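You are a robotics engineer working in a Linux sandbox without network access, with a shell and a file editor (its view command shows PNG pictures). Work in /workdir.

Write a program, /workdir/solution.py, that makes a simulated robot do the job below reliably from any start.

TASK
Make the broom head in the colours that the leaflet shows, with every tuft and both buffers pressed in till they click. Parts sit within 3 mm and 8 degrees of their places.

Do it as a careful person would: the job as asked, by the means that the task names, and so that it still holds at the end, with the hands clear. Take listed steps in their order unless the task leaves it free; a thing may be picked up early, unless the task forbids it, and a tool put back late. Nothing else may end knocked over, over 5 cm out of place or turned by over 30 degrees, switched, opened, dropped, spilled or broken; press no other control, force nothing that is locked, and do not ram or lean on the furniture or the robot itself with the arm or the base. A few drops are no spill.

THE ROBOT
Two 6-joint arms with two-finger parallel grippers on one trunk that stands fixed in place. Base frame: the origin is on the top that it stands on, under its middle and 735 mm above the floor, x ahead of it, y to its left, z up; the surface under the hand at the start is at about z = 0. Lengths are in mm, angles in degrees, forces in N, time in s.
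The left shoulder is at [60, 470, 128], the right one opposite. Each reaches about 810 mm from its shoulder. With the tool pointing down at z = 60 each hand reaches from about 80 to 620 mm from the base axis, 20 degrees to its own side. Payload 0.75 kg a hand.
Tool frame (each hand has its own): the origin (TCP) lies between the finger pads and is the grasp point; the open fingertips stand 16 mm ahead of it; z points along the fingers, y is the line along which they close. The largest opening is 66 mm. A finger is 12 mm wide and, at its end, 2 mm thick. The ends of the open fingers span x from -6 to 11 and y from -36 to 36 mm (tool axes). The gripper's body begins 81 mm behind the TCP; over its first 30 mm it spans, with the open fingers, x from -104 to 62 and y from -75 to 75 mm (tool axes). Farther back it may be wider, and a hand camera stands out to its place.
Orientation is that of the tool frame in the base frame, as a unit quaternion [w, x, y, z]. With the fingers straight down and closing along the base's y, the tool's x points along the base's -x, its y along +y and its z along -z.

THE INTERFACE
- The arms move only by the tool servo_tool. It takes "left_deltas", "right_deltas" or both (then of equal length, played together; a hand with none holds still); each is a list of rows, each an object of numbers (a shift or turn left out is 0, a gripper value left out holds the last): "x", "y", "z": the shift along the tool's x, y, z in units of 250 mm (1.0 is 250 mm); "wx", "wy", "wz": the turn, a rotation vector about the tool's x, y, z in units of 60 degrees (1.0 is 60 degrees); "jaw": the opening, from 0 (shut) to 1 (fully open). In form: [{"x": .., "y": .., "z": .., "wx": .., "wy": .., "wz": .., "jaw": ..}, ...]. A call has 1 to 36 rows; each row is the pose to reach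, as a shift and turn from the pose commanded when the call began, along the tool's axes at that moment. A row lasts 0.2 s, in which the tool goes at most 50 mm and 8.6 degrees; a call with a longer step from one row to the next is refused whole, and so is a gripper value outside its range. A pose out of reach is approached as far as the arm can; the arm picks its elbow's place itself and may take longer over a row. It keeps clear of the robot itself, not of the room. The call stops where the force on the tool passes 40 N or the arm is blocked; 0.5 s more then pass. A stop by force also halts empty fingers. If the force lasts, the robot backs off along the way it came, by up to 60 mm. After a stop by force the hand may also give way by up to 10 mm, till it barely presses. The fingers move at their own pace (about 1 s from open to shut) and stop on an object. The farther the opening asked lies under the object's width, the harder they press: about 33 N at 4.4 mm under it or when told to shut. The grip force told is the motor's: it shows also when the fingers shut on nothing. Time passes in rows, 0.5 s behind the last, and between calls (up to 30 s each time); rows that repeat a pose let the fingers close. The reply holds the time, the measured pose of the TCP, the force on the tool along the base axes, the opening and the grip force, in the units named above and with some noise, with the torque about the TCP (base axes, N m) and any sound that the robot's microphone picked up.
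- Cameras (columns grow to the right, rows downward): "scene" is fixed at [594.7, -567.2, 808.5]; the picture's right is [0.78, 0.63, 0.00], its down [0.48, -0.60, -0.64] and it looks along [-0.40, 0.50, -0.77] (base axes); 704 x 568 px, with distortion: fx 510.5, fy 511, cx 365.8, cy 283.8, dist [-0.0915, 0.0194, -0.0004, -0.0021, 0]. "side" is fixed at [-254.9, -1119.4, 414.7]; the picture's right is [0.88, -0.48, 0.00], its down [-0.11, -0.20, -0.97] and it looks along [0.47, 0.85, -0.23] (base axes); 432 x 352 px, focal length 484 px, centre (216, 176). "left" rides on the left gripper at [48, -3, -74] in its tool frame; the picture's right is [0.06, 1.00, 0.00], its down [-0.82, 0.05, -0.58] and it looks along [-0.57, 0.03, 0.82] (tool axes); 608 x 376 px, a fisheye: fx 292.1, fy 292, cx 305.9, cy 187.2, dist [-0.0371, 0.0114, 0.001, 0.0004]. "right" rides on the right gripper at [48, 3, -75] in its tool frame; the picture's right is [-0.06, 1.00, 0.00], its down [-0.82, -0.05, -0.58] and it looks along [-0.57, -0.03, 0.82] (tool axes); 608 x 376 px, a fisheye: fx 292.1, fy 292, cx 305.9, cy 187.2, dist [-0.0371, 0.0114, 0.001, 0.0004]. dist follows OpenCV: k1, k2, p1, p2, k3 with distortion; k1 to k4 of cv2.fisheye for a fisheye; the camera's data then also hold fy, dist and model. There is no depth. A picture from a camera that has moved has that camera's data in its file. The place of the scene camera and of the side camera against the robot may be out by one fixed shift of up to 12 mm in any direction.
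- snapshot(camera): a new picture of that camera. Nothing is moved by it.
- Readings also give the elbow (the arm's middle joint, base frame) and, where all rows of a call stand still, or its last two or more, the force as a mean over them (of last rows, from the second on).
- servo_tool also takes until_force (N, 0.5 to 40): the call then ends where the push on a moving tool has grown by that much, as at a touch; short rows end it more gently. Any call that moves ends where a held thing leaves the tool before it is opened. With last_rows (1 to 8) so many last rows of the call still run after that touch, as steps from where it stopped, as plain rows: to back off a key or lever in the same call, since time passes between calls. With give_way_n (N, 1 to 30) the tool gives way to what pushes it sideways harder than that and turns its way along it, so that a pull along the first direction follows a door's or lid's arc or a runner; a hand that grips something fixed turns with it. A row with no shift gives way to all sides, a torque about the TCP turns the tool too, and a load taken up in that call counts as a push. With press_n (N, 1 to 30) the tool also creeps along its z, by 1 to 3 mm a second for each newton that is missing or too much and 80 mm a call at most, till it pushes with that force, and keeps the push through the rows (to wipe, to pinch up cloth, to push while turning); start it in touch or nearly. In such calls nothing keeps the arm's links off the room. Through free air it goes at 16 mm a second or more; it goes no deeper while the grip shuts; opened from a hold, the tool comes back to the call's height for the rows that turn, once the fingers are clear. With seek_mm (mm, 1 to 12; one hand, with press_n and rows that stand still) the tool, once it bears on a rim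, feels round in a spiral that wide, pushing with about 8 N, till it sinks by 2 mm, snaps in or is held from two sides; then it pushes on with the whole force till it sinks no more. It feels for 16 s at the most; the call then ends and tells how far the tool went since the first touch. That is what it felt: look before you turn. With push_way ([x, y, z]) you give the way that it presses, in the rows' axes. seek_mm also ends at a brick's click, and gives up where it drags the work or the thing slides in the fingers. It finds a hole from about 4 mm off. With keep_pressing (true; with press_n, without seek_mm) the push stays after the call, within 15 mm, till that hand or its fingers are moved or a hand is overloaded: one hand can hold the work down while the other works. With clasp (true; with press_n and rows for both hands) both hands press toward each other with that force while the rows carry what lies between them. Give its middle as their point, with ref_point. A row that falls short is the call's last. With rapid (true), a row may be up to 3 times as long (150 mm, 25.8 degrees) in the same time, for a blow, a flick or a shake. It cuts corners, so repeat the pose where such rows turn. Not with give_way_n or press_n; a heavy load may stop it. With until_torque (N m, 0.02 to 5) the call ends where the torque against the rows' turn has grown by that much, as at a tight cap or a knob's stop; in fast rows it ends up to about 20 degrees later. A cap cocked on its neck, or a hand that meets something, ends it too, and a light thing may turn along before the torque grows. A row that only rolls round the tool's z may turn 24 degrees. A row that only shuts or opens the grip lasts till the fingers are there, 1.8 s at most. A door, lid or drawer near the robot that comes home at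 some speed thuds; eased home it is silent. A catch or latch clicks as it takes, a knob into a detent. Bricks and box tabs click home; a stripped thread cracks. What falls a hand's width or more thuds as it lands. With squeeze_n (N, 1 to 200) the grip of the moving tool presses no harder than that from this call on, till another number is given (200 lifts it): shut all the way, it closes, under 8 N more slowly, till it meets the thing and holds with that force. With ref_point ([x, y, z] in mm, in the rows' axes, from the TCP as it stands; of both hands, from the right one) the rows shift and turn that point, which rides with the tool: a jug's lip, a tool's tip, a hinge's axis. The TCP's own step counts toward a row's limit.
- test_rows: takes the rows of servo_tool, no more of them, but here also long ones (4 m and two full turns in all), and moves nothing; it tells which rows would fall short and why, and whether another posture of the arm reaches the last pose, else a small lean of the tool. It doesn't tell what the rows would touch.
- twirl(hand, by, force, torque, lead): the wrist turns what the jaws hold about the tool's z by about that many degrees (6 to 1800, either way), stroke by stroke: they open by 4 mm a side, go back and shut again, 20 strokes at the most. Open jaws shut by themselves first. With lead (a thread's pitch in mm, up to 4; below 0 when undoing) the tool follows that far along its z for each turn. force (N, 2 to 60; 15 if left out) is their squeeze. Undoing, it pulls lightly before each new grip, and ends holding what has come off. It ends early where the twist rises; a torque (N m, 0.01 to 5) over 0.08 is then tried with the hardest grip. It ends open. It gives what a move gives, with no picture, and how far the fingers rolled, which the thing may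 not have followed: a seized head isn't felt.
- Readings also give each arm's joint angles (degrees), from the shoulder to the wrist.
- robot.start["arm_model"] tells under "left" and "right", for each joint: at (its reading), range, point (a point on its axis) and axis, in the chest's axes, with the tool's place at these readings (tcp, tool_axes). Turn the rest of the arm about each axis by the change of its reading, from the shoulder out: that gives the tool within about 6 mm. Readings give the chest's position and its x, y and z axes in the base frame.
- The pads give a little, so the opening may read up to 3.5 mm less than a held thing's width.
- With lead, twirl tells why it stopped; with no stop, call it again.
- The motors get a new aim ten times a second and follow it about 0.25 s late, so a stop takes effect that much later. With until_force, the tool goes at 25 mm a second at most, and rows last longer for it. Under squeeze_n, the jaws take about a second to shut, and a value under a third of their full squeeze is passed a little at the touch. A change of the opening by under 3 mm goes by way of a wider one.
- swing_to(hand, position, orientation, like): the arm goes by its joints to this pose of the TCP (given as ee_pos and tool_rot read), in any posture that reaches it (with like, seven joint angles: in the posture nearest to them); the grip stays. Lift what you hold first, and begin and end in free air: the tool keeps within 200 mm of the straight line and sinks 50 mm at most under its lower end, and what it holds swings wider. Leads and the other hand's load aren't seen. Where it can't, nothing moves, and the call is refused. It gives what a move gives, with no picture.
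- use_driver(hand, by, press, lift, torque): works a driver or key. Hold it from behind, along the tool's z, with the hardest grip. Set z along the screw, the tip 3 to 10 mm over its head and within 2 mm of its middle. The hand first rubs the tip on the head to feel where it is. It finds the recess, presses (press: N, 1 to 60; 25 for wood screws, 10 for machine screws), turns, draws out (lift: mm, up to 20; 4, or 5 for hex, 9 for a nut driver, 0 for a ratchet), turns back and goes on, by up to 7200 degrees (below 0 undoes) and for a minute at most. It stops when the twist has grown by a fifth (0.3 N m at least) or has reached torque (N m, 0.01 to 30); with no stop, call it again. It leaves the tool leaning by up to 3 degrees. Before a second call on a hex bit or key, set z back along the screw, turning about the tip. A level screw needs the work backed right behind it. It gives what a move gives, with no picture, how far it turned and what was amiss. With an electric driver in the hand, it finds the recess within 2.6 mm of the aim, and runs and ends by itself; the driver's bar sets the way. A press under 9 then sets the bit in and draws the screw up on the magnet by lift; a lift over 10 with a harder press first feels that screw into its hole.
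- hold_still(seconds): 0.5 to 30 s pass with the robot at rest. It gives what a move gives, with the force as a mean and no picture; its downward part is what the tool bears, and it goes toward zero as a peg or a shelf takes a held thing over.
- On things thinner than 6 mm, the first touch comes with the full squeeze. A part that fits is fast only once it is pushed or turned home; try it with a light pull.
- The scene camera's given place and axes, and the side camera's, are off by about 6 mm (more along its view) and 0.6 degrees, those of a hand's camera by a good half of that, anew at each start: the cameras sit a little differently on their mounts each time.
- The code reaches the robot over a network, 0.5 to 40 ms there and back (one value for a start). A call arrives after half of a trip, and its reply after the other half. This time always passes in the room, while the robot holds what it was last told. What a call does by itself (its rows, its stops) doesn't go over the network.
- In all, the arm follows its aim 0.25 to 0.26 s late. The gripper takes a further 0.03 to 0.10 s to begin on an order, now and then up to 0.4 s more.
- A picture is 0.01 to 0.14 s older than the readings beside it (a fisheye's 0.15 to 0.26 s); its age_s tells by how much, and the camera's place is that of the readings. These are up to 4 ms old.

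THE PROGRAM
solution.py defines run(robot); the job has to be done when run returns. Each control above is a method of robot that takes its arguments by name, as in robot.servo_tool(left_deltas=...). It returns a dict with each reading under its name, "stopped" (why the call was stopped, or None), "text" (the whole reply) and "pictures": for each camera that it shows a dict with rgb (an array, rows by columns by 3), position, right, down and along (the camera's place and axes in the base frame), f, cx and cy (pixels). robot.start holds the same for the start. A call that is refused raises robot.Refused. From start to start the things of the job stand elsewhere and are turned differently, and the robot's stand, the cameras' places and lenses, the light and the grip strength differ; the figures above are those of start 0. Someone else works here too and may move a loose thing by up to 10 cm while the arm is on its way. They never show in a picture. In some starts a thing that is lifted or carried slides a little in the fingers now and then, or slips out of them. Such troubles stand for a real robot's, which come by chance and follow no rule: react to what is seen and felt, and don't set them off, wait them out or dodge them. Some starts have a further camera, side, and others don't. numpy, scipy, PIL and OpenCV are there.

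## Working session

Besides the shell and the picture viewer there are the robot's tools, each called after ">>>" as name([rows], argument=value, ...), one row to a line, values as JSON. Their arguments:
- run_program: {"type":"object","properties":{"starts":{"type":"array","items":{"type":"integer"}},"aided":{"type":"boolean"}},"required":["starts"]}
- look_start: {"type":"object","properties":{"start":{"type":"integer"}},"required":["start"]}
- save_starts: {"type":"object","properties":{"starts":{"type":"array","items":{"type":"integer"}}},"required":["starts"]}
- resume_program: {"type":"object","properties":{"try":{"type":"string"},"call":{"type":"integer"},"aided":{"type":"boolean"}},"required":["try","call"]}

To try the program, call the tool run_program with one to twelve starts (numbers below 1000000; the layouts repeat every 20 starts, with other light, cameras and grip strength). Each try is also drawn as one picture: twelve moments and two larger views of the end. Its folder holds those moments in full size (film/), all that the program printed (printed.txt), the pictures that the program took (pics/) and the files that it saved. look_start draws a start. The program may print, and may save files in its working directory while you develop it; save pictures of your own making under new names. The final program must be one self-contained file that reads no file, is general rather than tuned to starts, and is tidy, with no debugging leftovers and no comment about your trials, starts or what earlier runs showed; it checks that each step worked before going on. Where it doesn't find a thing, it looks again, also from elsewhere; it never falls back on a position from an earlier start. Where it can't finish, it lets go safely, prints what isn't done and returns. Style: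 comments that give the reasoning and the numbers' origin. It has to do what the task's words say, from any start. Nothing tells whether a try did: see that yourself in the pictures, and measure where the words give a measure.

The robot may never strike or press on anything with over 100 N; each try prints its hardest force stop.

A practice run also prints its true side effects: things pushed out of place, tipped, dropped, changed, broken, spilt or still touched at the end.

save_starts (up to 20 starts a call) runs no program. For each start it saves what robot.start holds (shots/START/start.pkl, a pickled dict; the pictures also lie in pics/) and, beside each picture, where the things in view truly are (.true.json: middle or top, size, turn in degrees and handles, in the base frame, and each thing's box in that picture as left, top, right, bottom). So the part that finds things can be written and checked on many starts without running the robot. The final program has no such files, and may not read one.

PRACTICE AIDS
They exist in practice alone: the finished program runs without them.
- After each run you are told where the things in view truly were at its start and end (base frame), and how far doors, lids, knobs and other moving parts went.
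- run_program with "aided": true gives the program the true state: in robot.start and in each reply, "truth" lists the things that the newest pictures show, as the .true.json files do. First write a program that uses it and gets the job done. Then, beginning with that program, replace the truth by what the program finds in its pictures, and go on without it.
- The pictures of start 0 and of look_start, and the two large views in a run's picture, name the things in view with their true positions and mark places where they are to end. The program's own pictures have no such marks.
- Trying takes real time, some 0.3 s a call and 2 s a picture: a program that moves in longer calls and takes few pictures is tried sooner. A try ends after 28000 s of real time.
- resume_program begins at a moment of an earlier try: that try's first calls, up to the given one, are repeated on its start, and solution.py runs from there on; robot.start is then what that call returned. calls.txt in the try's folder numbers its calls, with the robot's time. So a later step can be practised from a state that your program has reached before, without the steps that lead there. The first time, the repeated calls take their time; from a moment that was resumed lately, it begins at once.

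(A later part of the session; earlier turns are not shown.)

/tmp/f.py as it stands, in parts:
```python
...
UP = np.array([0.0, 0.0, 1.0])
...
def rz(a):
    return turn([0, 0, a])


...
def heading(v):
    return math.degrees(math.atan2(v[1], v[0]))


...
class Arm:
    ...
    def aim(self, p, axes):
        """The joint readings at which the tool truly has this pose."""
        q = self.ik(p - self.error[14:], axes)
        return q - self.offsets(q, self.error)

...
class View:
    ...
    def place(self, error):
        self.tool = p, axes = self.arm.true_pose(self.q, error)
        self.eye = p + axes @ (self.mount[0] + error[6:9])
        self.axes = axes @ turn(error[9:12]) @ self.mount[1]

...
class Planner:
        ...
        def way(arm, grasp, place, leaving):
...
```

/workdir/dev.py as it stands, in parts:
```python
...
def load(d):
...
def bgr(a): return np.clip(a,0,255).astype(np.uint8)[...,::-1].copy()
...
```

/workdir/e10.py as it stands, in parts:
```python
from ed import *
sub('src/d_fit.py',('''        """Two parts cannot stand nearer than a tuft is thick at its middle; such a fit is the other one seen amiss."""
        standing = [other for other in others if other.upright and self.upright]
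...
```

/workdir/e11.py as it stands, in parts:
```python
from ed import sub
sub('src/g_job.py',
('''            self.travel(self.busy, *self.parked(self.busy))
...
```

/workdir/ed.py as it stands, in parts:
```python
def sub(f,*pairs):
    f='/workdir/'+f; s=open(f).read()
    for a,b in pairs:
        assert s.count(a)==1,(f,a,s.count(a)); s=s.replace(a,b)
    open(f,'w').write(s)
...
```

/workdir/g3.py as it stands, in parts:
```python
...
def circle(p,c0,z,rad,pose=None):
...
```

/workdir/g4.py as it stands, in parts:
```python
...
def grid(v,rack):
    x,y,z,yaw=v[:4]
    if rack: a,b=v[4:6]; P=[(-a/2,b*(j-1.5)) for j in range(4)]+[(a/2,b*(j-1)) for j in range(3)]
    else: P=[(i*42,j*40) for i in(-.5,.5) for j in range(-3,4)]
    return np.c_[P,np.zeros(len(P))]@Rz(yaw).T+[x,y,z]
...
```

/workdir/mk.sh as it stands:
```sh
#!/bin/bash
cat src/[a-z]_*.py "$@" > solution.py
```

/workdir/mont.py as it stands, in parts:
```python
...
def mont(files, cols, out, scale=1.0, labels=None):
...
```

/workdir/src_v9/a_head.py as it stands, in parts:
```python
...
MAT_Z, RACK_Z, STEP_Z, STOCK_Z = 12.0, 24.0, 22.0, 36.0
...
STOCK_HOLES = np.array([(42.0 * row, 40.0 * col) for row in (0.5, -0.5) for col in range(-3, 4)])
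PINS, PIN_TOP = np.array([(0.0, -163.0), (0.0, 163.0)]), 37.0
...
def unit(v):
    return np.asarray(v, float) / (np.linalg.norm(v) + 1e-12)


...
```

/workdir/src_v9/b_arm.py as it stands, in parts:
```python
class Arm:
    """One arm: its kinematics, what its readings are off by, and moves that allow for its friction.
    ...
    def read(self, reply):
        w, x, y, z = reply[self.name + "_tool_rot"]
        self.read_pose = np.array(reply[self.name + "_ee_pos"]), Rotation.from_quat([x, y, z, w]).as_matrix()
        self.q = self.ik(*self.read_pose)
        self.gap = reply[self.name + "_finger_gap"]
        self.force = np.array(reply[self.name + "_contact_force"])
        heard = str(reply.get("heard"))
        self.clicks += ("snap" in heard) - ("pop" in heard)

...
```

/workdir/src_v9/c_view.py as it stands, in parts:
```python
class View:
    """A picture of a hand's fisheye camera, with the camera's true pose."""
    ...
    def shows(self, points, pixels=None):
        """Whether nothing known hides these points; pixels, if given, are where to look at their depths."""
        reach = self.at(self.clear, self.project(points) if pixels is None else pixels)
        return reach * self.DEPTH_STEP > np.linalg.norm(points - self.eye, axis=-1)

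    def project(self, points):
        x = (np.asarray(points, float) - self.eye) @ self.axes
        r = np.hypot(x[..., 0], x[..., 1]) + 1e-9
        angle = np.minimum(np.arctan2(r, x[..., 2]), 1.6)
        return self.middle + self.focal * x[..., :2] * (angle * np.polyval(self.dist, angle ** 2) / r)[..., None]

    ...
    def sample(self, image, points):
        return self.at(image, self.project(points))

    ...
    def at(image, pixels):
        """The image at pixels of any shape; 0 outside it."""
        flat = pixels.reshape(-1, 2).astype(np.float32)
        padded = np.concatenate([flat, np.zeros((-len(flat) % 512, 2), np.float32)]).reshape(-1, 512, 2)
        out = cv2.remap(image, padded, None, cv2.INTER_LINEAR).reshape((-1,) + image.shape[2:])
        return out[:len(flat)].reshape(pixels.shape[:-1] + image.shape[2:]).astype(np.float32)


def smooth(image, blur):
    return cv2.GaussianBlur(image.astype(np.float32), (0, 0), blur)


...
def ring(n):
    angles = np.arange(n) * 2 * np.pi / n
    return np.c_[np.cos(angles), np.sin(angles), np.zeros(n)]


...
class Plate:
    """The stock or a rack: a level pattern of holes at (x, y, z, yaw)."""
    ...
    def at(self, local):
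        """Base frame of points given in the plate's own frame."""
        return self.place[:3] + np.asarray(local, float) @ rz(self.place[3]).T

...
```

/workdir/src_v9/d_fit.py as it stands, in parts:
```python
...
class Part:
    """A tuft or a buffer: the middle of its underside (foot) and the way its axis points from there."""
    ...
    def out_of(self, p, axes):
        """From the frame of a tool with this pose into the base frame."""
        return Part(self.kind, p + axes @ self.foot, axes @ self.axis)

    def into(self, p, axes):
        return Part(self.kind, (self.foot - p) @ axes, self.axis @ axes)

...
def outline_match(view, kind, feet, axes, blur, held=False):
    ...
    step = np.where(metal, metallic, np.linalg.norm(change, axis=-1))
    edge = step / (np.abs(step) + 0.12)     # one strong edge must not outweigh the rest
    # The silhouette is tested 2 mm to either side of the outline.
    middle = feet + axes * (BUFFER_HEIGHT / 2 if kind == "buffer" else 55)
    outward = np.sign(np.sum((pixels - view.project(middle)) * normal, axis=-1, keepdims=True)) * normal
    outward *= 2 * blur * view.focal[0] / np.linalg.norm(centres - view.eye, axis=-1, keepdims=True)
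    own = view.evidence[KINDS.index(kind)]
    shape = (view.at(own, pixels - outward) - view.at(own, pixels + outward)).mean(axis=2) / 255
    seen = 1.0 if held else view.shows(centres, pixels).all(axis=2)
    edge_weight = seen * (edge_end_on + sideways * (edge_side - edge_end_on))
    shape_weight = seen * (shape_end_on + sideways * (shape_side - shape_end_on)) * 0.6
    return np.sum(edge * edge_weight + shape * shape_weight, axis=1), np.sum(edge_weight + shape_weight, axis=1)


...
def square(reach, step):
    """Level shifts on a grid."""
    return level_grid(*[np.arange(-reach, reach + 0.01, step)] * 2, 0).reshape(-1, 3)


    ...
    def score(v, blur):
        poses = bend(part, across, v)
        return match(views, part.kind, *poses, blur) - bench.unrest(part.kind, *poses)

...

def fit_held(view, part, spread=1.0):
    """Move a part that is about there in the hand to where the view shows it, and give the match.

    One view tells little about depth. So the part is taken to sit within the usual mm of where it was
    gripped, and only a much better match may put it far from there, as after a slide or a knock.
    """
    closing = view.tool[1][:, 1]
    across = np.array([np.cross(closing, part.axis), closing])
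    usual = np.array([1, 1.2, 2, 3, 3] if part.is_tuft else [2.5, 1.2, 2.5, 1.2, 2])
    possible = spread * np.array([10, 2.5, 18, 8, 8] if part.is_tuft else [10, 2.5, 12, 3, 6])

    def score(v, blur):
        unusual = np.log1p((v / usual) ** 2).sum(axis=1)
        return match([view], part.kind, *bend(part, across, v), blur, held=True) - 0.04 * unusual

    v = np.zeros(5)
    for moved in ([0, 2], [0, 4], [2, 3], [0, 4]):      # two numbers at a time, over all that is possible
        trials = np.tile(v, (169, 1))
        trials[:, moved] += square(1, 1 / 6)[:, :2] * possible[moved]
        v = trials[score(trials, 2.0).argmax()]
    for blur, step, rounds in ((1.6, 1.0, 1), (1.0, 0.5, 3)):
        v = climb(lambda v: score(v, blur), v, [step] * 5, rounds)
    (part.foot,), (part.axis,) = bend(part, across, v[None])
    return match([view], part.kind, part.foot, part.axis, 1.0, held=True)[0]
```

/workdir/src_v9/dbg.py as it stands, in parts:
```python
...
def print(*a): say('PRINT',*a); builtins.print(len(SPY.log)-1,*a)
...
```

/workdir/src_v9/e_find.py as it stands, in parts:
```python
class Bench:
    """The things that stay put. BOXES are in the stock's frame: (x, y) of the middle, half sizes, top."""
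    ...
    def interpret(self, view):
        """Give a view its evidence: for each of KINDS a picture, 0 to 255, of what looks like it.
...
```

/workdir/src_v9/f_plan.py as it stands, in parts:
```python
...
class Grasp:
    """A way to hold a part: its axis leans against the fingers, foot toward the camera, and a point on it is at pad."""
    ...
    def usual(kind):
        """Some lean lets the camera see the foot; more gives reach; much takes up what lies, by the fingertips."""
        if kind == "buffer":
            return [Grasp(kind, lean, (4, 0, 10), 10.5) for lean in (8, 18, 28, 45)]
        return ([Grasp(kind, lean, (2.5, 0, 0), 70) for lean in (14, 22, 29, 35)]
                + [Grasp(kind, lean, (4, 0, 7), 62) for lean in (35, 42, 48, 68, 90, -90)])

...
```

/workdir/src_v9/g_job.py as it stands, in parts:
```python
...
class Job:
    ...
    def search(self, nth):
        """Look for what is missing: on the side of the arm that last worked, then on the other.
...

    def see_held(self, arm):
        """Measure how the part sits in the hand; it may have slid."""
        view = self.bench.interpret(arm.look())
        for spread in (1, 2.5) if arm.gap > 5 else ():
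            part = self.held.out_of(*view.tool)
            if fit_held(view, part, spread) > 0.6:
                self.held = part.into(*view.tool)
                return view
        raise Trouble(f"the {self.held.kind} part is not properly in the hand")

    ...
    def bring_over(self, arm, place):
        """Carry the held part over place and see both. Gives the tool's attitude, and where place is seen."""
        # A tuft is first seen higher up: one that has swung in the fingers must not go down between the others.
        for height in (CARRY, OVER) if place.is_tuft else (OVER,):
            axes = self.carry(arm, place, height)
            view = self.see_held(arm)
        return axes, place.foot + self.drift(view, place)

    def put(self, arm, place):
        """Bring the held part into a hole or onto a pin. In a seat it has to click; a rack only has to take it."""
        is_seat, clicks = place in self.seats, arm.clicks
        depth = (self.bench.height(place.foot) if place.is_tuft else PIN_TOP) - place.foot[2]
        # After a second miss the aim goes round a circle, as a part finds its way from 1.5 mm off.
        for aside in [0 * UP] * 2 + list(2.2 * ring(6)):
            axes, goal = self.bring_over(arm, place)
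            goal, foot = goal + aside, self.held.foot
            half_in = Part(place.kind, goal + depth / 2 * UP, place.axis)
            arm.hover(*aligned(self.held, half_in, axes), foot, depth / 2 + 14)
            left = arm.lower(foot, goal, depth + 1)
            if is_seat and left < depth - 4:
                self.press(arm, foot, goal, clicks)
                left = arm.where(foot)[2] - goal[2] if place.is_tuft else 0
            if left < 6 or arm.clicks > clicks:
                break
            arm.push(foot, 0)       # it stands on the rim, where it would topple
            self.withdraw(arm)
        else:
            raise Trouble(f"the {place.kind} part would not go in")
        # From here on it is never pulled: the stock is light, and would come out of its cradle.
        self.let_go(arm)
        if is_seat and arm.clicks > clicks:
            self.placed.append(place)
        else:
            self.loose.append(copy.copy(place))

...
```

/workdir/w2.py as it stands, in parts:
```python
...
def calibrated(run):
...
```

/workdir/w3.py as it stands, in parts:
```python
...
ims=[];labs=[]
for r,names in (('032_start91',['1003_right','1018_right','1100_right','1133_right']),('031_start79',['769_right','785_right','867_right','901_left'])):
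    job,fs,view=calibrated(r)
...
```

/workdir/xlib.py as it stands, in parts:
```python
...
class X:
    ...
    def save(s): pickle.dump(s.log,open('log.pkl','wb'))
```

```bash
cd /workdir && cat > w5.py <<'EOF'
# gather held views from dev logs into a small cache
from dev import *
import os,re,sys
out=[]
for d in sorted(glob.glob('runs/02[3-9]*')+glob.glob('runs/030*')):
    d=d[5:]
    if not os.path.exists(f'runs/{d}/log.pkl'): continue
    L,K=pickle.load(open(f'runs/{d}/log.pkl','rb'))
    if L[0][2]['time_s']: continue
    files=sorted((f for f in os.listdir(f'runs/{d}/pics') if f.endswith('png') and not f.startswith('000')),key=lambda f:int(f.split('_')[0]))
    snaps=[i for i,(n,k,r) in enumerate(L) if i and r.get('pictures')]
    if len(files)!=len(snaps): print('skip',d); continue
    F=dict(zip(snaps,files)); S=None; lastheld=None
    for n,(i,t,k) in enumerate(K):
        if t in('state','stock'): S=k
        if t=='held' and i!=lastheld:
            lastheld=i; r=L[i][2]; h=list(r['pictures'])[0]
            nxt=next((k2 for i2,t2,k2 in K[n+1:n+4] if t2=='lower'),None)
            out.append(dict(run=d,i=i,h=h,file=f'runs/{d}/pics/{F[i]}',reply={a:b for a,b in L[i-1][2].items() if a.startswith(h)},pic=r['pictures'][h],truth=r.get('truth'),
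                 start={a:b for a,b in L[0][2].items() if a not in('pictures','truth')},S={a:S[a] for a in('err','plates','board')},low=nxt and nxt['T'],**k))
pickle.dump(out,open('/tmp/held.pkl','wb')); print(len(out))
EOF
time python w5.py
cat > w6.py <<'EOF'
from dev import *
H=pickle.load(open('/tmp/held.pkl','rb'))
def view_of(e,interp=True):
    class R: start=e['start']
    a=Arm(R,e['h']); k=e['h']=='right'; a.error=e['S']['err'][k]; a.board_colour=e['S']['board'][k]; a.read(e['reply'])
    v=View(a,dict(e['pic'],rgb=cv2.imread(e['file'])[...,::-1].copy())); b=Bench(Plate(STOCK_HOLES,e['S']['plates'][0]),[a])
    if interp: b.interpret(v)
    return v,b
EOF
cat > w7.py <<'EOF'
from w6 import *
import w2
src=open('src/d_fit.py').read()
G=dict(globals()); exec(src.replace("seen = 1.0 if held else view.shows(centres, pixels).all(axis=2)","seen = (pixels[..., 1] > 2 * blur if held else view.shows(centres, pixels)).all(axis=2)"),G)
def both(v,p,tag,e=None):
    a=Part(p.kind,p.foot,p.axis); b=Part(p.kind,p.foot,p.axis); qa=fit_held(v,a); qb=G['fit_held'](v,b); qc=G['match']([v],a.kind,a.foot,a.axis,1.0,held=True)[0]
    h=p.into(*v.tool); lean=math.degrees(math.atan2(-h.axis[0],-h.axis[2])); t=''
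    if e and e['truth']:
        T=[np.array(x['centre']) for x in e['truth'] if p.kind in x['name']]
        if T: c=min(T,key=lambda c:math.dist(c,p.middle)); t=(c-a.middle,c-b.middle)
    print(tag,p.kind,'lean %.0f'%lean,'old %.2f new %.2f mixed %.2f'%(qa,qb,qc),'foot old',a.into(*v.tool).foot-h.foot,'new',b.into(*v.tool).foot-h.foot,'gap',v.gap)
job,fs,view=w2.calibrated('032_start91')
for n in(349,353,448,451,545,642,645):
    v=job.bench.interpret(view(f'{n}_right',21)); g=Grasp.usual('cream')[-2]; both(v,g.held.out_of(*v.tool),n)
last=None
for e in H:
    if e['prior'][0]=='buffer': continue
    v,b=None,None
    class R: start=e['start']
    w,x,y,z=e['reply'][e['h']+'_tool_rot']; ax=Rotation.from_quat([x,y,z,w]).as_matrix(); h=e['prior'][2]@ax
    lean=math.degrees(math.atan2(-h[0],-h[2]))
    if (lean>58 or e['q']<.68) and (e['run'],e['i']//15)!=last:
        last=e['run'],e['i']//15
        v,b=view_of(e); both(v,Part(*e['prior']),f"{e['run']} {e['i']}",e)
EOF
time python w7.py
```

```text
1913
349 cream lean 90 old 0.55 new 0.70 mixed 0.70 foot old [0.46 1.93 0.44] new [0.46 1.87 0.6 ] gap 21
353 cream lean 90 old 0.43 new 0.56 mixed 0.55 foot old [0.47 1.52 0.76] new [0.34 1.52 1.39] gap 21
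448 cream lean 90 old 0.56 new 0.72 mixed 0.72 foot old [0.35 1.56 0.66] new [0.35 1.61 0.66] gap 21
451 cream lean 90 old 0.69 new 0.57 mixed 0.45 foot old [6.32 3.4  0.16] new [0.35 1.26 1.33] gap 21
545 cream lean 90 old 0.82 new 0.71 mixed 0.64 foot old [6.1  5.47 0.51] new [0.12 3.95 1.17] gap 21
642 cream lean 90 old 0.54 new 0.69 mixed 0.69 foot old [1.5  3.03 0.61] new [1.5  3.03 0.61] gap 21
645 cream lean 90 old 0.48 new 0.63 mixed 0.62 foot old [0.82 1.93 0.79] new [0.67 1.77 2.06] gap 21
026_start57 370 cream lean 33 old 0.67 new 0.67 mixed 0.67 foot old [-0.43 -0.27  3.25] new [-0.43 -0.27  3.25] gap 21.8
026_start62 637 golden lean 49 old 0.62 new 0.83 mixed 0.68 foot old [ 0.44  0.11 -0.91] new [ 2.02  0.23 -4.37] gap 21.3
029_start63 727 dark lean 42 old 0.54 new 0.51 mixed 0.51 foot old [ 1.99  1.09 -2.5 ] new [ 1.74  1.69 -2.5 ] gap 21.1
029_start64 475 cream lean 44 old 0.44 new 0.34 mixed 0.37 foot old [-1.3  -5.21  0.45] new [-3.83  0.62 -1.78] gap 7.0
029_start64 972 cream lean 13 old 0.40 new 0.40 mixed 0.40 foot old [-1.97 -0.24 -1.09] new [-1.97 -0.24 -1.09] gap 21.7
029_start64 1186 cream lean 23 old 0.64 new 0.64 mixed 0.64 foot old [-0.29 -0.28  0.13] new [-0.29 -0.28  0.13] gap 21.3
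029_start69 548 cream lean 42 old 0.34 new 0.54 mixed 0.34 foot old [-0.36 -8.72  0.97] new [-11.31  -9.27   2.64] gap 22.0
029_start71 620 cream lean 14 old 0.27 new 0.27 mixed 0.27 foot old [-0.59  0.55  1.08] new [-0.59  0.55  1.08] gap 22.6
029_start71 1131 cream lean 14 old 0.65 new 0.65 mixed 0.65 foot old [-0.36 -1.19 -0.01] new [-0.36 -1.19 -0.01] gap 21.1
030_start51 295 cream lean 68 old 0.78 new 0.86 mixed 0.70 foot old [6.6  2.93 1.35] new [0.92 2.42 0.17] gap 21.4
030_start56 482 cream lean 90 old 0.87 new 0.83 mixed 0.74 foot old [ 5.42 -3.13  0.28] new [1.33 0.07 0.64] gap 21.9
030_start56 702 cream lean 68 old 0.73 new 0.80 mixed 0.60 foot old [ 8.13  0.17 -7.42] new [ 0.24 -1.3   0.71] gap 21.7
030_start56 705 cream lean 75 old 0.75 new 0.66 mixed 0.63 foot old [ 0.02 -0.82 -0.12] new [-0.66 -0.84  0.44] gap 21.7
030_start56 791 cream lean 89 old 0.88 new 0.81 mixed 0.78 foot old [ 5.06 -0.13  0.5 ] new [-0.63  1.15 -1.16] gap 21.7
030_start56 859 cream lean 40 old 0.67 new 0.67 mixed 0.67 foot old [ 0.25 -0.39 -0.38] new [ 0.25 -0.39 -0.38] gap 21.1
030_start56 878 cream lean 41 old 0.67 new 0.67 mixed 0.67 foot old [ 0.09  0.31 -0.57] new [-0.03  0.26 -0.47] gap 21.1
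030_start56 973 cream lean 68 old 0.70 new 0.73 mixed 0.56 foot old [  9.1    0.29 -11.61] new [1.05 1.77 0.55] gap 21.9
030_start56 976 cream lean 78 old 0.75 new 0.76 mixed 0.66 foot old [-1.06  0.94  4.4 ] new [-2.27  1.53  5.  ] gap 21.9
030_start56 1283 dark lean 68 old 0.71 new 0.77 mixed 0.79 foot old [0.08 2.34 0.07] new [-0.49  0.73  0.21] gap 21.7
030_start62 729 golden lean 68 old 0.65 new 0.83 mixed 0.83 foot old [ 0.45 -1.51  0.18] new [ 0.46 -1.51  0.15] gap 21.3
030_start63 357 cream lean 68 old 0.73 new 0.92 mixed 0.72 foot old [-2.91  0.31  6.29] new [-0.29  0.16  0.7 ] gap 21.4
030_start63 360 cream lean 63 old 0.79 new 0.90 mixed 0.77 foot old [-0.04  1.41 -0.02] new [ 1.27  0.01 -0.56] gap 21.4
030_start63 890 dark lean 89 old 0.65 new 0.87 mixed 0.83 foot old [ 0.83 -0.32  0.14] new [ 1.19 -0.6  -2.88] gap 22.1
030_start68 766 cream lean 68 old 0.80 new 0.84 mixed 0.83 foot old [-0.26  0.56  0.95] new [-0.33  0.34  1.09] gap 21.6
030_start68 1112 golden lean 68 old 0.87 new 0.85 mixed 0.86 foot old [-2.28 -0.45  2.11] new [-1.38 -0.48 -0.17] gap 21.4
030_start68 1335 dark lean 68 old 0.81 new 0.84 mixed 0.84 foot old [-2.29  1.56  2.79] new [-2.22  2.01  2.62] gap 21.2
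030_start69 442 cream lean 68 old 0.72 new 0.76 mixed 0.74 foot old [-1.08 -0.03  1.59] new [-1.18 -0.03  2.43] gap 21.7
030_start69 537 cream lean 90 old 0.80 new 0.82 mixed 0.84 foot old [-3.74 -0.6  22.01] new [-0.13  0.13  0.41] gap 21.7
030_start69 540 cream lean 73 old 0.70 new 0.74 mixed 0.72 foot old [ 0.1  -0.22 -0.33] new [ 0.32 -0.38 -1.12] gap 21.7
030_start71 198 cream lean 90 old 0.94 new 0.98 mixed 0.97 foot old [-1.93  2.39 17.03] new [-2.25  3.69 18.18] gap 21.6
030_start71 346 cream lean 68 old 0.72 new 0.74 mixed 0.74 foot old [-1.28  0.15  3.87] new [-1.37  0.15  4.04] gap 21.8
030_start71 455 cream lean 68 old 0.90 new 0.95 mixed 0.95 foot old [ 0.94 -1.08  1.2 ] new [ 0.92 -1.03  1.37] gap 21.8
030_start71 555 cream lean 69 old 0.69 new 0.71 mixed 0.71 foot old [-2.71  4.52  6.91] new [-2.68  4.14  6.92] gap 21.6
030_start74 232 cream lean 90 old 0.79 new 0.87 mixed 0.66 foot old [ 2.61 -0.72 -2.28] new [ 1.12  0.87 -2.42] gap 21.8
030_start74 472 cream lean 68 old 0.70 new 0.89 mixed 0.90 foot old [ 0.28 -3.55  0.11] new [ 0.29 -2.01  0.87] gap 21.8
030_start74 630 cream lean 68 old 0.77 new 0.82 mixed 0.68 foot old [ 1.53 -1.05  0.87] new [ 2.25 -1.3   1.53] gap 21.8
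real	0m10.294s
user	0m9.990s
sys	0m0.356s

real	0m12.728s
user	0m12.039s
sys	0m0.192s
```

```bash
cd /workdir && cat > w8.py <<'EOF'
from w6 import *
import w2
PIN_R=3.6
def find_pin(view,top):
    rgb=smooth(view.rgb,0.6); warmth=np.log(rgb[...,0]+8)-np.log(rgb[...,2]+8)
    # the far half of the top's rim: its near half merges with the pin's side
    away=unit((top-view.eye)*[1,1,0]); sp=ring(24); sp=sp[sp@away>-0.3]
    c=top+square(5,.25)
    ins,out=(view.sample(warmth,c[:,None]+r*sp) for r in(PIN_R-.8,PIN_R+.8))
    s=(out-ins).mean(1); k=s.argmax(); return c[k]-top,s[k]
if __name__=='__main__':
  rows=[];ims=[];labs=[]
  def crop(v,top,d,lab):
    im=cv2.resize(bgr(v.rgb),None,fx=6,fy=6,interpolation=cv2.INTER_CUBIC)
    for u in v.project(top+d+ring(20)*PIN_R): cv2.circle(im,tuple(((u+.5)*6).astype(int)),1,(0,255,0),-1)
    u=((v.project(top)+.5)*6).astype(int); cv2.circle(im,tuple(u),2,(0,0,255),-1); ims.append(np.pad(im,((60,60),(60,60),(0,0)))[u[1]:u[1]+120,u[0]:u[0]+120]); labs.append(lab)
  for r,names in (('032_start91',['1003_right','1018_right','1100_right']),('031_start79',['769_right','785_right','867_right','901_left'])):
    job,fs,view=w2.calibrated(r)
    for f in names:
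        v=view(f,32); top=min((job.bench.stock.at([*p,PIN_TOP-STOCK_Z]) for p in PINS),key=lambda p:math.dist(p,v.eye)); d,s=find_pin(v,top); print(r,f,d,round(s,2)); crop(v,top,d,'')
  for e in H:
    if e['prior'][0]!='buffer' or e['low'] is None: continue
    v,b=view_of(e,False); top=min((b.stock.at([*p,PIN_TOP-STOCK_Z]) for p in PINS),key=lambda p:math.dist(p,v.eye))
    if math.dist(top[:2],e['part'][1][:2])>15: continue
    d,s=find_pin(v,top); T=e['low']; cross=T[np.abs(T[:,2]-16).argmin()]; sg=1 if e['h']=='left' else -1
    rows.append((sg,s,*(d[:2]*[1,sg]),*(cross[:2]*[1,sg]),*(T[-1]*[1,sg,1])))
    if len(rows)%2: crop(v,top,d,'')
  R=np.array(rows); np.save('/tmp/pins.npy',R)
  ok=R[:,-1]<6
  print(len(R),'score',np.percentile(R[:,1],[0,5,50,100]))
  for n,m in(('ok',ok),('miss',~ok)): print(n,m.sum(),'pin',R[m,2:4].mean(0),R[m,2:4].std(0),'cross',R[m,4:6].mean(0),R[m,4:6].std(0),'cross-pin',(R[m,4:6]-R[m,2:4]).mean(0),(R[m,4:6]-R[m,2:4]).std(0))
  print(R[~ok]); print('end vs pin',np.corrcoef(R[ok,2],R[ok,6])[0,1],np.corrcoef(R[ok,3],R[ok,7])[0,1],(R[ok,6:8]-R[ok,2:4]).mean(0),(R[ok,6:8]-R[ok,2:4]).std(0))
  mont(ims[:60],12,'v/pins2.png',1)
EOF
python w8.py
```

```text
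032_start91 1003_right [ 0.75 -2.25  0.  ] 0.32
032_start91 1018_right [ 0.5  -1.75  0.  ] 0.35
032_start91 1100_right [ 0.75 -1.75  0.  ] 0.35
031_start79 769_right [ 0.   -1.75  0.  ] 0.37
031_start79 785_right [ 0.   -1.75  0.  ] 0.38
031_start79 867_right [ 0.5  -1.75  0.  ] 0.41
031_start79 901_left [-0.5   0.25  0.  ] 0.39
109 score [0.29 0.32 0.36 0.42]
ok 100 pin [-0.04  1.26] [0.6  0.63] cross [-0.04 -0.02] [0.52 0.46] cross-pin [-0.   -1.29] [0.72 0.72]
miss 9 pin [0.14 1.64] [0.5  0.88] cross [ 0.02 -0.24] [0.52 0.71] cross-pin [-0.12 -1.88] [0.93 1.02]
[[ 1.    0.34 -0.5   0.    0.52 -0.99  1.44 -3.19 12.96]
 [-1.    0.34  0.25  2.75 -0.31 -0.48  0.43 -2.2  12.79]
 [-1.    0.36  0.    1.75  0.    0.66  1.18 -1.49 13.71]
 [-1.    0.33  0.75  2.5  -0.24  0.71  0.55 -1.97 12.6 ]
 [ 1.    0.39 -0.5   1.    0.57 -1.18  1.39 -2.73 13.29]
 [-1.    0.37  0.5   2.   -0.72 -0.92  1.   -3.17 11.88]
 [-1.    0.35  0.5   2.    0.68 -0.22  0.74 -2.15 13.71]
 [ 1.    0.37 -0.5   0.5   0.39  0.67  1.01 -2.43 14.22]
 [-1.    0.37  0.75  2.25 -0.73 -0.43  0.82 -2.68 13.83]]
end vs pin 0.5996865454889931 0.13663205830518224 [ 0.02 -1.01] [0.49 0.76]
```

View /workdir/v/pins2.png

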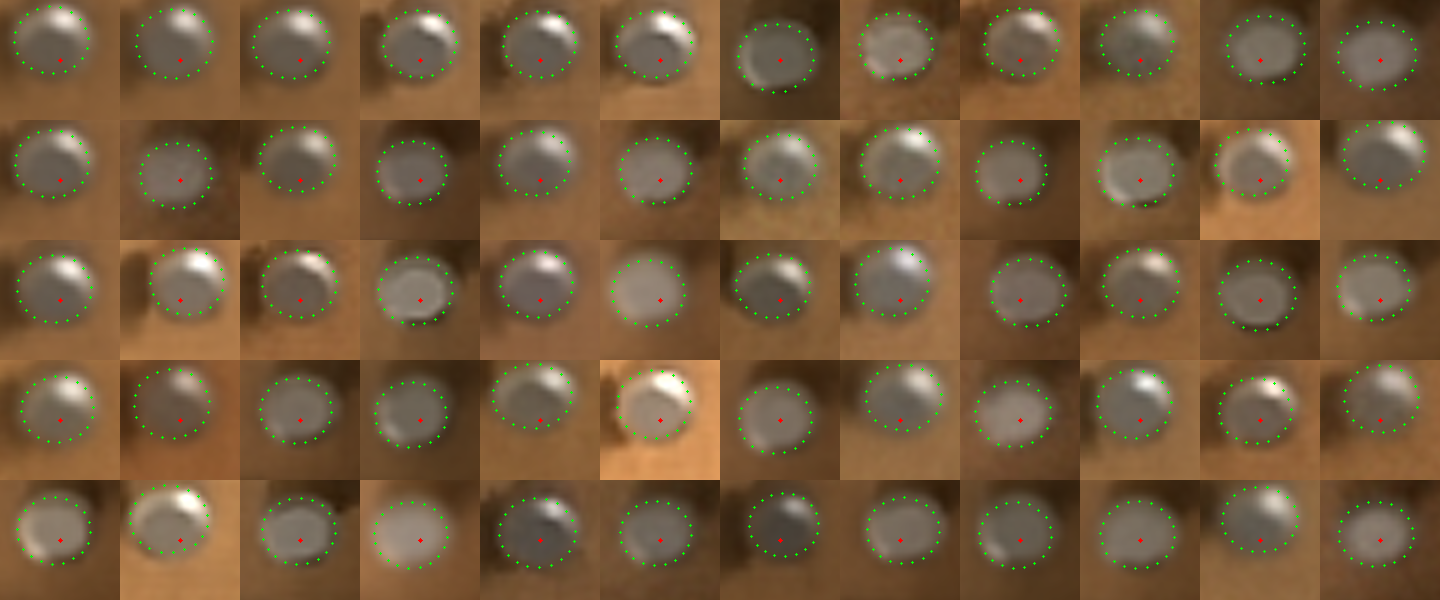

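```bash
cd /workdir && grep -l inject runs/*/say.txt | tr '\n' ' '; cat > w9.py <<'EOF'
import glob,re,numpy as np
np.set_printoptions(suppress=True,precision=2,linewidth=170)
rows=[]
for f in sorted(glob.glob('runs/0*/say.txt')):
    cur=None;inj=np.zeros(3);arm=None
    for l in open(f):
        m=re.search(r' PICK (left|right) ',l)
        if m: arm=m.group(1); cur=None
        m=re.search(r' PUT (\w+)\[(\S+), (\S+), .*seat',l)
        if m and arm: cur=(m.group(1),np.array([float(m.group(2))-60,float(m.group(3))-(470 if arm=='left' else -470)])); n=0
        if cur:
            m=re.search(r'inject \S+ (\[.*?\])',l)
            if m: inj=np.array(eval(m.group(1)))
            m=re.search(r'  lower (\S+) n.*cross (\[.*?\]) end (\[.*?\])',l)
            if m:
                u=cur[1]/np.linalg.norm(cur[1]); B=np.array([u,[-u[1],u[0]]]); c=np.array(eval(m.group(2))); e=np.array(eval(m.group(3)))
                if n<2: rows.append((int(f[5:8]),cur[0]=='buffer',np.any(inj),float(m.group(1))>9,*(B@(inj+c)[:2]),*(B@(e-c)[:2]),n))
                inj=np.zeros(3); n+=1
R=np.array(rows,float)
for b in(0,1):
    print('buffer' if b else 'tuft')
    A=R[(R[:,1]==b)&((R[:,0]>=19)|(R[:,2]==1))]
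    for lo,hi in((-9,-2.2),(-2.2,-1.4),(-1.4,-.7),(-.7,-.3),(-.3,.3),(.3,.7),(.7,1.4),(1.4,2.2),(2.2,9)):
        m=(A[:,4]>lo)&(A[:,4]<=hi)&(np.abs(A[:,5])<1.3); print('  radial',lo,hi,m.sum(),'miss',int(A[m,3].sum()))
    M=A[A[:,3]==1]; print('  creep in misses',len(M),M[:,6:8].mean(0),M[:,6:8].std(0))
    print(M[:,[0,2,4,5,6,7]][:30])
EOF
python w9.py
```

```text
runs/016_start16/say.txt runs/016_start2/say.txt runs/016_start3/say.txt tuft
  radial -9 -2.2 7 miss 4
  radial -2.2 -1.4 18 miss 0
  radial -1.4 -0.7 133 miss 2
  radial -0.7 -0.3 133 miss 0
  radial -0.3 0.3 332 miss 0
  radial 0.3 0.7 164 miss 0
  radial 0.7 1.4 81 miss 0
  radial 1.4 2.2 6 miss 1
  radial 2.2 9 2 miss 2
  creep in misses 18 [2.22 1.02] [3.55 1.81]
[[16.    1.   -2.09 -2.15  4.82  0.81]
 [16.    1.   -3.26  1.68  1.84 -0.12]
 [16.    1.    3.83  2.66  2.5  -0.15]
 [16.    1.   -2.25 -1.22  2.52  0.56]
 [16.    1.   -3.68 -0.5   2.21 -0.36]
 [16.    1.   -4.02  0.14  2.88 -0.12]
 [16.    1.   -1.74  2.16  2.02  0.58]
 [16.    1.    0.94  1.99  1.79  0.04]
 [16.    1.    2.06  0.15  4.68 -1.15]
 [19.    0.   -0.8  -1.25  3.92  1.86]
 [23.    0.    6.29 -5.24 -4.74  5.69]
 [23.    0.    6.41 -5.51 -5.53  5.24]
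 [23.    0.   -1.11  0.46  2.12 -0.13]
 [24.    0.    0.53 -1.51  1.2   1.27]
 [30.    0.   -5.45 -1.31 10.1   2.5 ]
 [30.    0.   -4.74 -0.49  7.57  1.9 ]
 [30.    0.    3.51  0.43  0.    0.  ]
 [30.    0.    2.82 -0.36  0.    0.  ]]
buffer
  radial -9 -2.2 0 miss 0
  radial -2.2 -1.4 1 miss 0
  radial -1.4 -0.7 12 miss 1
  radial -0.7 -0.3 20 miss 1
  radial -0.3 0.3 64 miss 3
  radial 0.3 0.7 24 miss 3
  radial 0.7 1.4 12 miss 2
  radial 1.4 2.2 1 miss 0
  radial 2.2 9 0 miss 0
  creep in misses 11 [ 2.16 -0.13] [0.59 0.77]
[[16.    1.   -3.67  1.78  1.03 -1.72]
 [19.    0.    0.04 -0.09  1.49  0.34]
 [23.    0.    1.12 -0.01  2.37 -0.19]
 [24.    0.    0.31  0.5   1.83  0.16]
 [26.    0.   -0.56 -0.42  2.48  0.35]
 [26.    0.   -0.72 -0.11  2.75  0.49]
 [26.    0.    1.34 -0.03  1.7   0.  ]
 [29.    0.    0.46  1.04  2.83 -0.4 ]
 [29.    0.    0.48 -0.55  1.81  0.85]
 [30.    0.   -0.29  0.75  2.78 -1.5 ]
 [30.    0.   -0.1   0.8   2.74  0.17]]
```

```bash
cd /workdir && cat > e12.py <<'EOF'
from ed import sub
sub('src/d_fit.py',
('''    seen = 1.0 if held else view.shows(centres, pixels).all(axis=2)
''','''    # Nothing hides a held part, but its foot may lie beyond the picture's upper edge.
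    seen = (pixels[..., 1] > 2 * blur if held else view.shows(centres, pixels)).all(axis=2)
'''),
('''        trials = np.tile(v, (169, 1))
        trials[:, moved] += square(1, 1 / 6)[:, :2] * possible[moved]
        v = trials[score(trials, 2.0).argmax()]
''','''        grid = np.tile(v, (169, 1))
        grid[:, moved] += square(1, 1 / 6)[:, :2] * possible[moved]
        v = grid[score(grid, 2.0).argmax()]
'''))
sub('src/g_job.py',
('''    def see_held(self, arm):
        """Measure how the part sits in the hand; it may have slid."""
''','''    def see_held(self, arm, least):
        """Measure how the part sits in the hand, as it may have slid. It has to match by least or more."""
'''),
('''            if fit_held(view, part, spread) > 0.6:
''','''            if fit_held(view, part, spread) > least:
'''),
('''            view = self.see_held(arm)
''','''            # Held level over the board, a cream tuft matches by as little as 0.55; to lay it down needs no close aim.
            view = self.see_held(arm, 0.6 if place.upright else 0.45)
'''),
('''        # After a second miss the aim goes round a circle, as a part finds its way from 1.5 mm off.
        for aside in [0 * UP] * 2 + list(2.2 * ring(6)):
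''','''        # A part finds its way from 1.5 mm off, so after a miss the aim goes round a circle. It begins toward
        # the shoulder, because the soft joints let a part that meets a rim creep 2 mm the other way.
        circle = ring(6) @ rz(heading(arm.shoulder - place.foot)).T
        for aside in (0 * UP, circle[0], *(2.2 * circle)):
'''))
EOF
python e12.py && cat src/[a-z]_*.py > /tmp/f.py && python lint.py /tmp/f.py | tail -2
cat > w10.py <<'EOF'
from w6 import *
import collections
G=dict(globals()); exec(open('src_v9/d_fit.py').read(),G)
R=collections.defaultdict(list)
for n,e in enumerate(H):
    w,x,y,z=e['reply'][e['h']+'_tool_rot']; ax=Rotation.from_quat([x,y,z,w]).as_matrix(); h=e['prior'][2]@ax
    lean=math.degrees(math.atan2(-h[0],-h[2]))
    if lean<26 and n%12: continue
    v,b=view_of(e); a=Part(*e['prior']); c=Part(*e['prior']); qa=G['fit_held'](v,a); qc=fit_held(v,c)
    R[int(lean//10)*10].append((qa,qc,np.linalg.norm(a.foot-c.foot),np.linalg.norm(a.foot-e['prior'][1]),np.linalg.norm(c.foot-e['prior'][1])))
for k in sorted(R):
    A=np.array(R[k]); print(k,len(A),'q old',np.percentile(A[:,0],[0,10,50]),'new',np.percentile(A[:,1],[0,10,50]),'diff',np.percentile(A[:,2],[50,90,100]),'from prior old',np.percentile(A[:,3],[50,90]),'new',np.percentile(A[:,4],[50,90]))
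EOF
time python w10.py; python - <<'EOF'
exec(open('/workdir/dev.py').read())
print(ring(6) @ rz(heading(np.array([60,-470,128])-[264,-196,22])).T)
EOF
```

```text
unused globals []
long []
0 15 q old [0.85 0.91 0.99] new [0.85 0.91 0.99] diff [0. 0. 0.] from prior old [0.99 1.77] new [0.99 1.77]
10 121 q old [0.68 0.9  1.  ] new [0.68 0.9  1.  ] diff [0. 0. 0.] from prior old [1.13 2.71] new [1.13 2.71]
20 19 q old [0.86 0.98 1.02] new [0.86 0.98 1.02] diff [0. 0. 0.] from prior old [1.22 3.37] new [1.22 3.37]
30 77 q old [0.34 0.74 0.84] new [0.54 0.73 0.83] diff [ 0.    0.25 11.09] from prior old [1.05 3.66] new [1.04 3.34]
40 130 q old [0.44 0.77 0.96] new [0.34 0.77 0.96] diff [0.   0.94 6.74] from prior old [1.21 3.39] new [1.26 3.5 ]
50 5 q old [0.62 0.63 0.82] new [0.76 0.78 0.83] diff [0.64 3.48 3.81] from prior old [1.29 2.3 ] new [1.32 3.6 ]
60 28 q old [0.64 0.69 0.74] new [0.71 0.73 0.82] diff [ 0.93  5.93 14.66] from prior old [1.99 7.75] new [1.62 4.07]
70 4 q old [0.7  0.71 0.75] new [0.66 0.68 0.75] diff [0.86 1.29 1.47] from prior old [0.76 3.48] new [1.19 4.35]
80 5 q old [0.65 0.66 0.8 ] new [0.8  0.81 0.82] diff [ 3.06 15.58 21.92] from prior old [ 0.9  15.44] new [0.8  2.61]
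90 5 q old [0.79 0.81 0.85] new [0.83 0.84 0.87] diff [2.42 5.48 5.66] from prior old [ 3.54 12.89] new [ 2.8  13.46]
[[-0.6  -0.8   0.  ]
 [ 0.4  -0.92  0.  ]
 [ 0.99 -0.12  0.  ]
 [ 0.6   0.8   0.  ]
 [-0.4   0.92  0.  ]
 [-0.99  0.12  0.  ]]
real	1m20.787s
user	1m19.866s
sys	0m0.751s
```

```bash
cd /workdir && ./mk.sh && python -c "import solution" && grep -c -i -E "cfg|dbg|truth|pickle|open\(|trial|TODO|debug" solution.py; cp solution.py final_v10.py; rm -rf src_v10; cp -r src src_v10
```

```text
0
```

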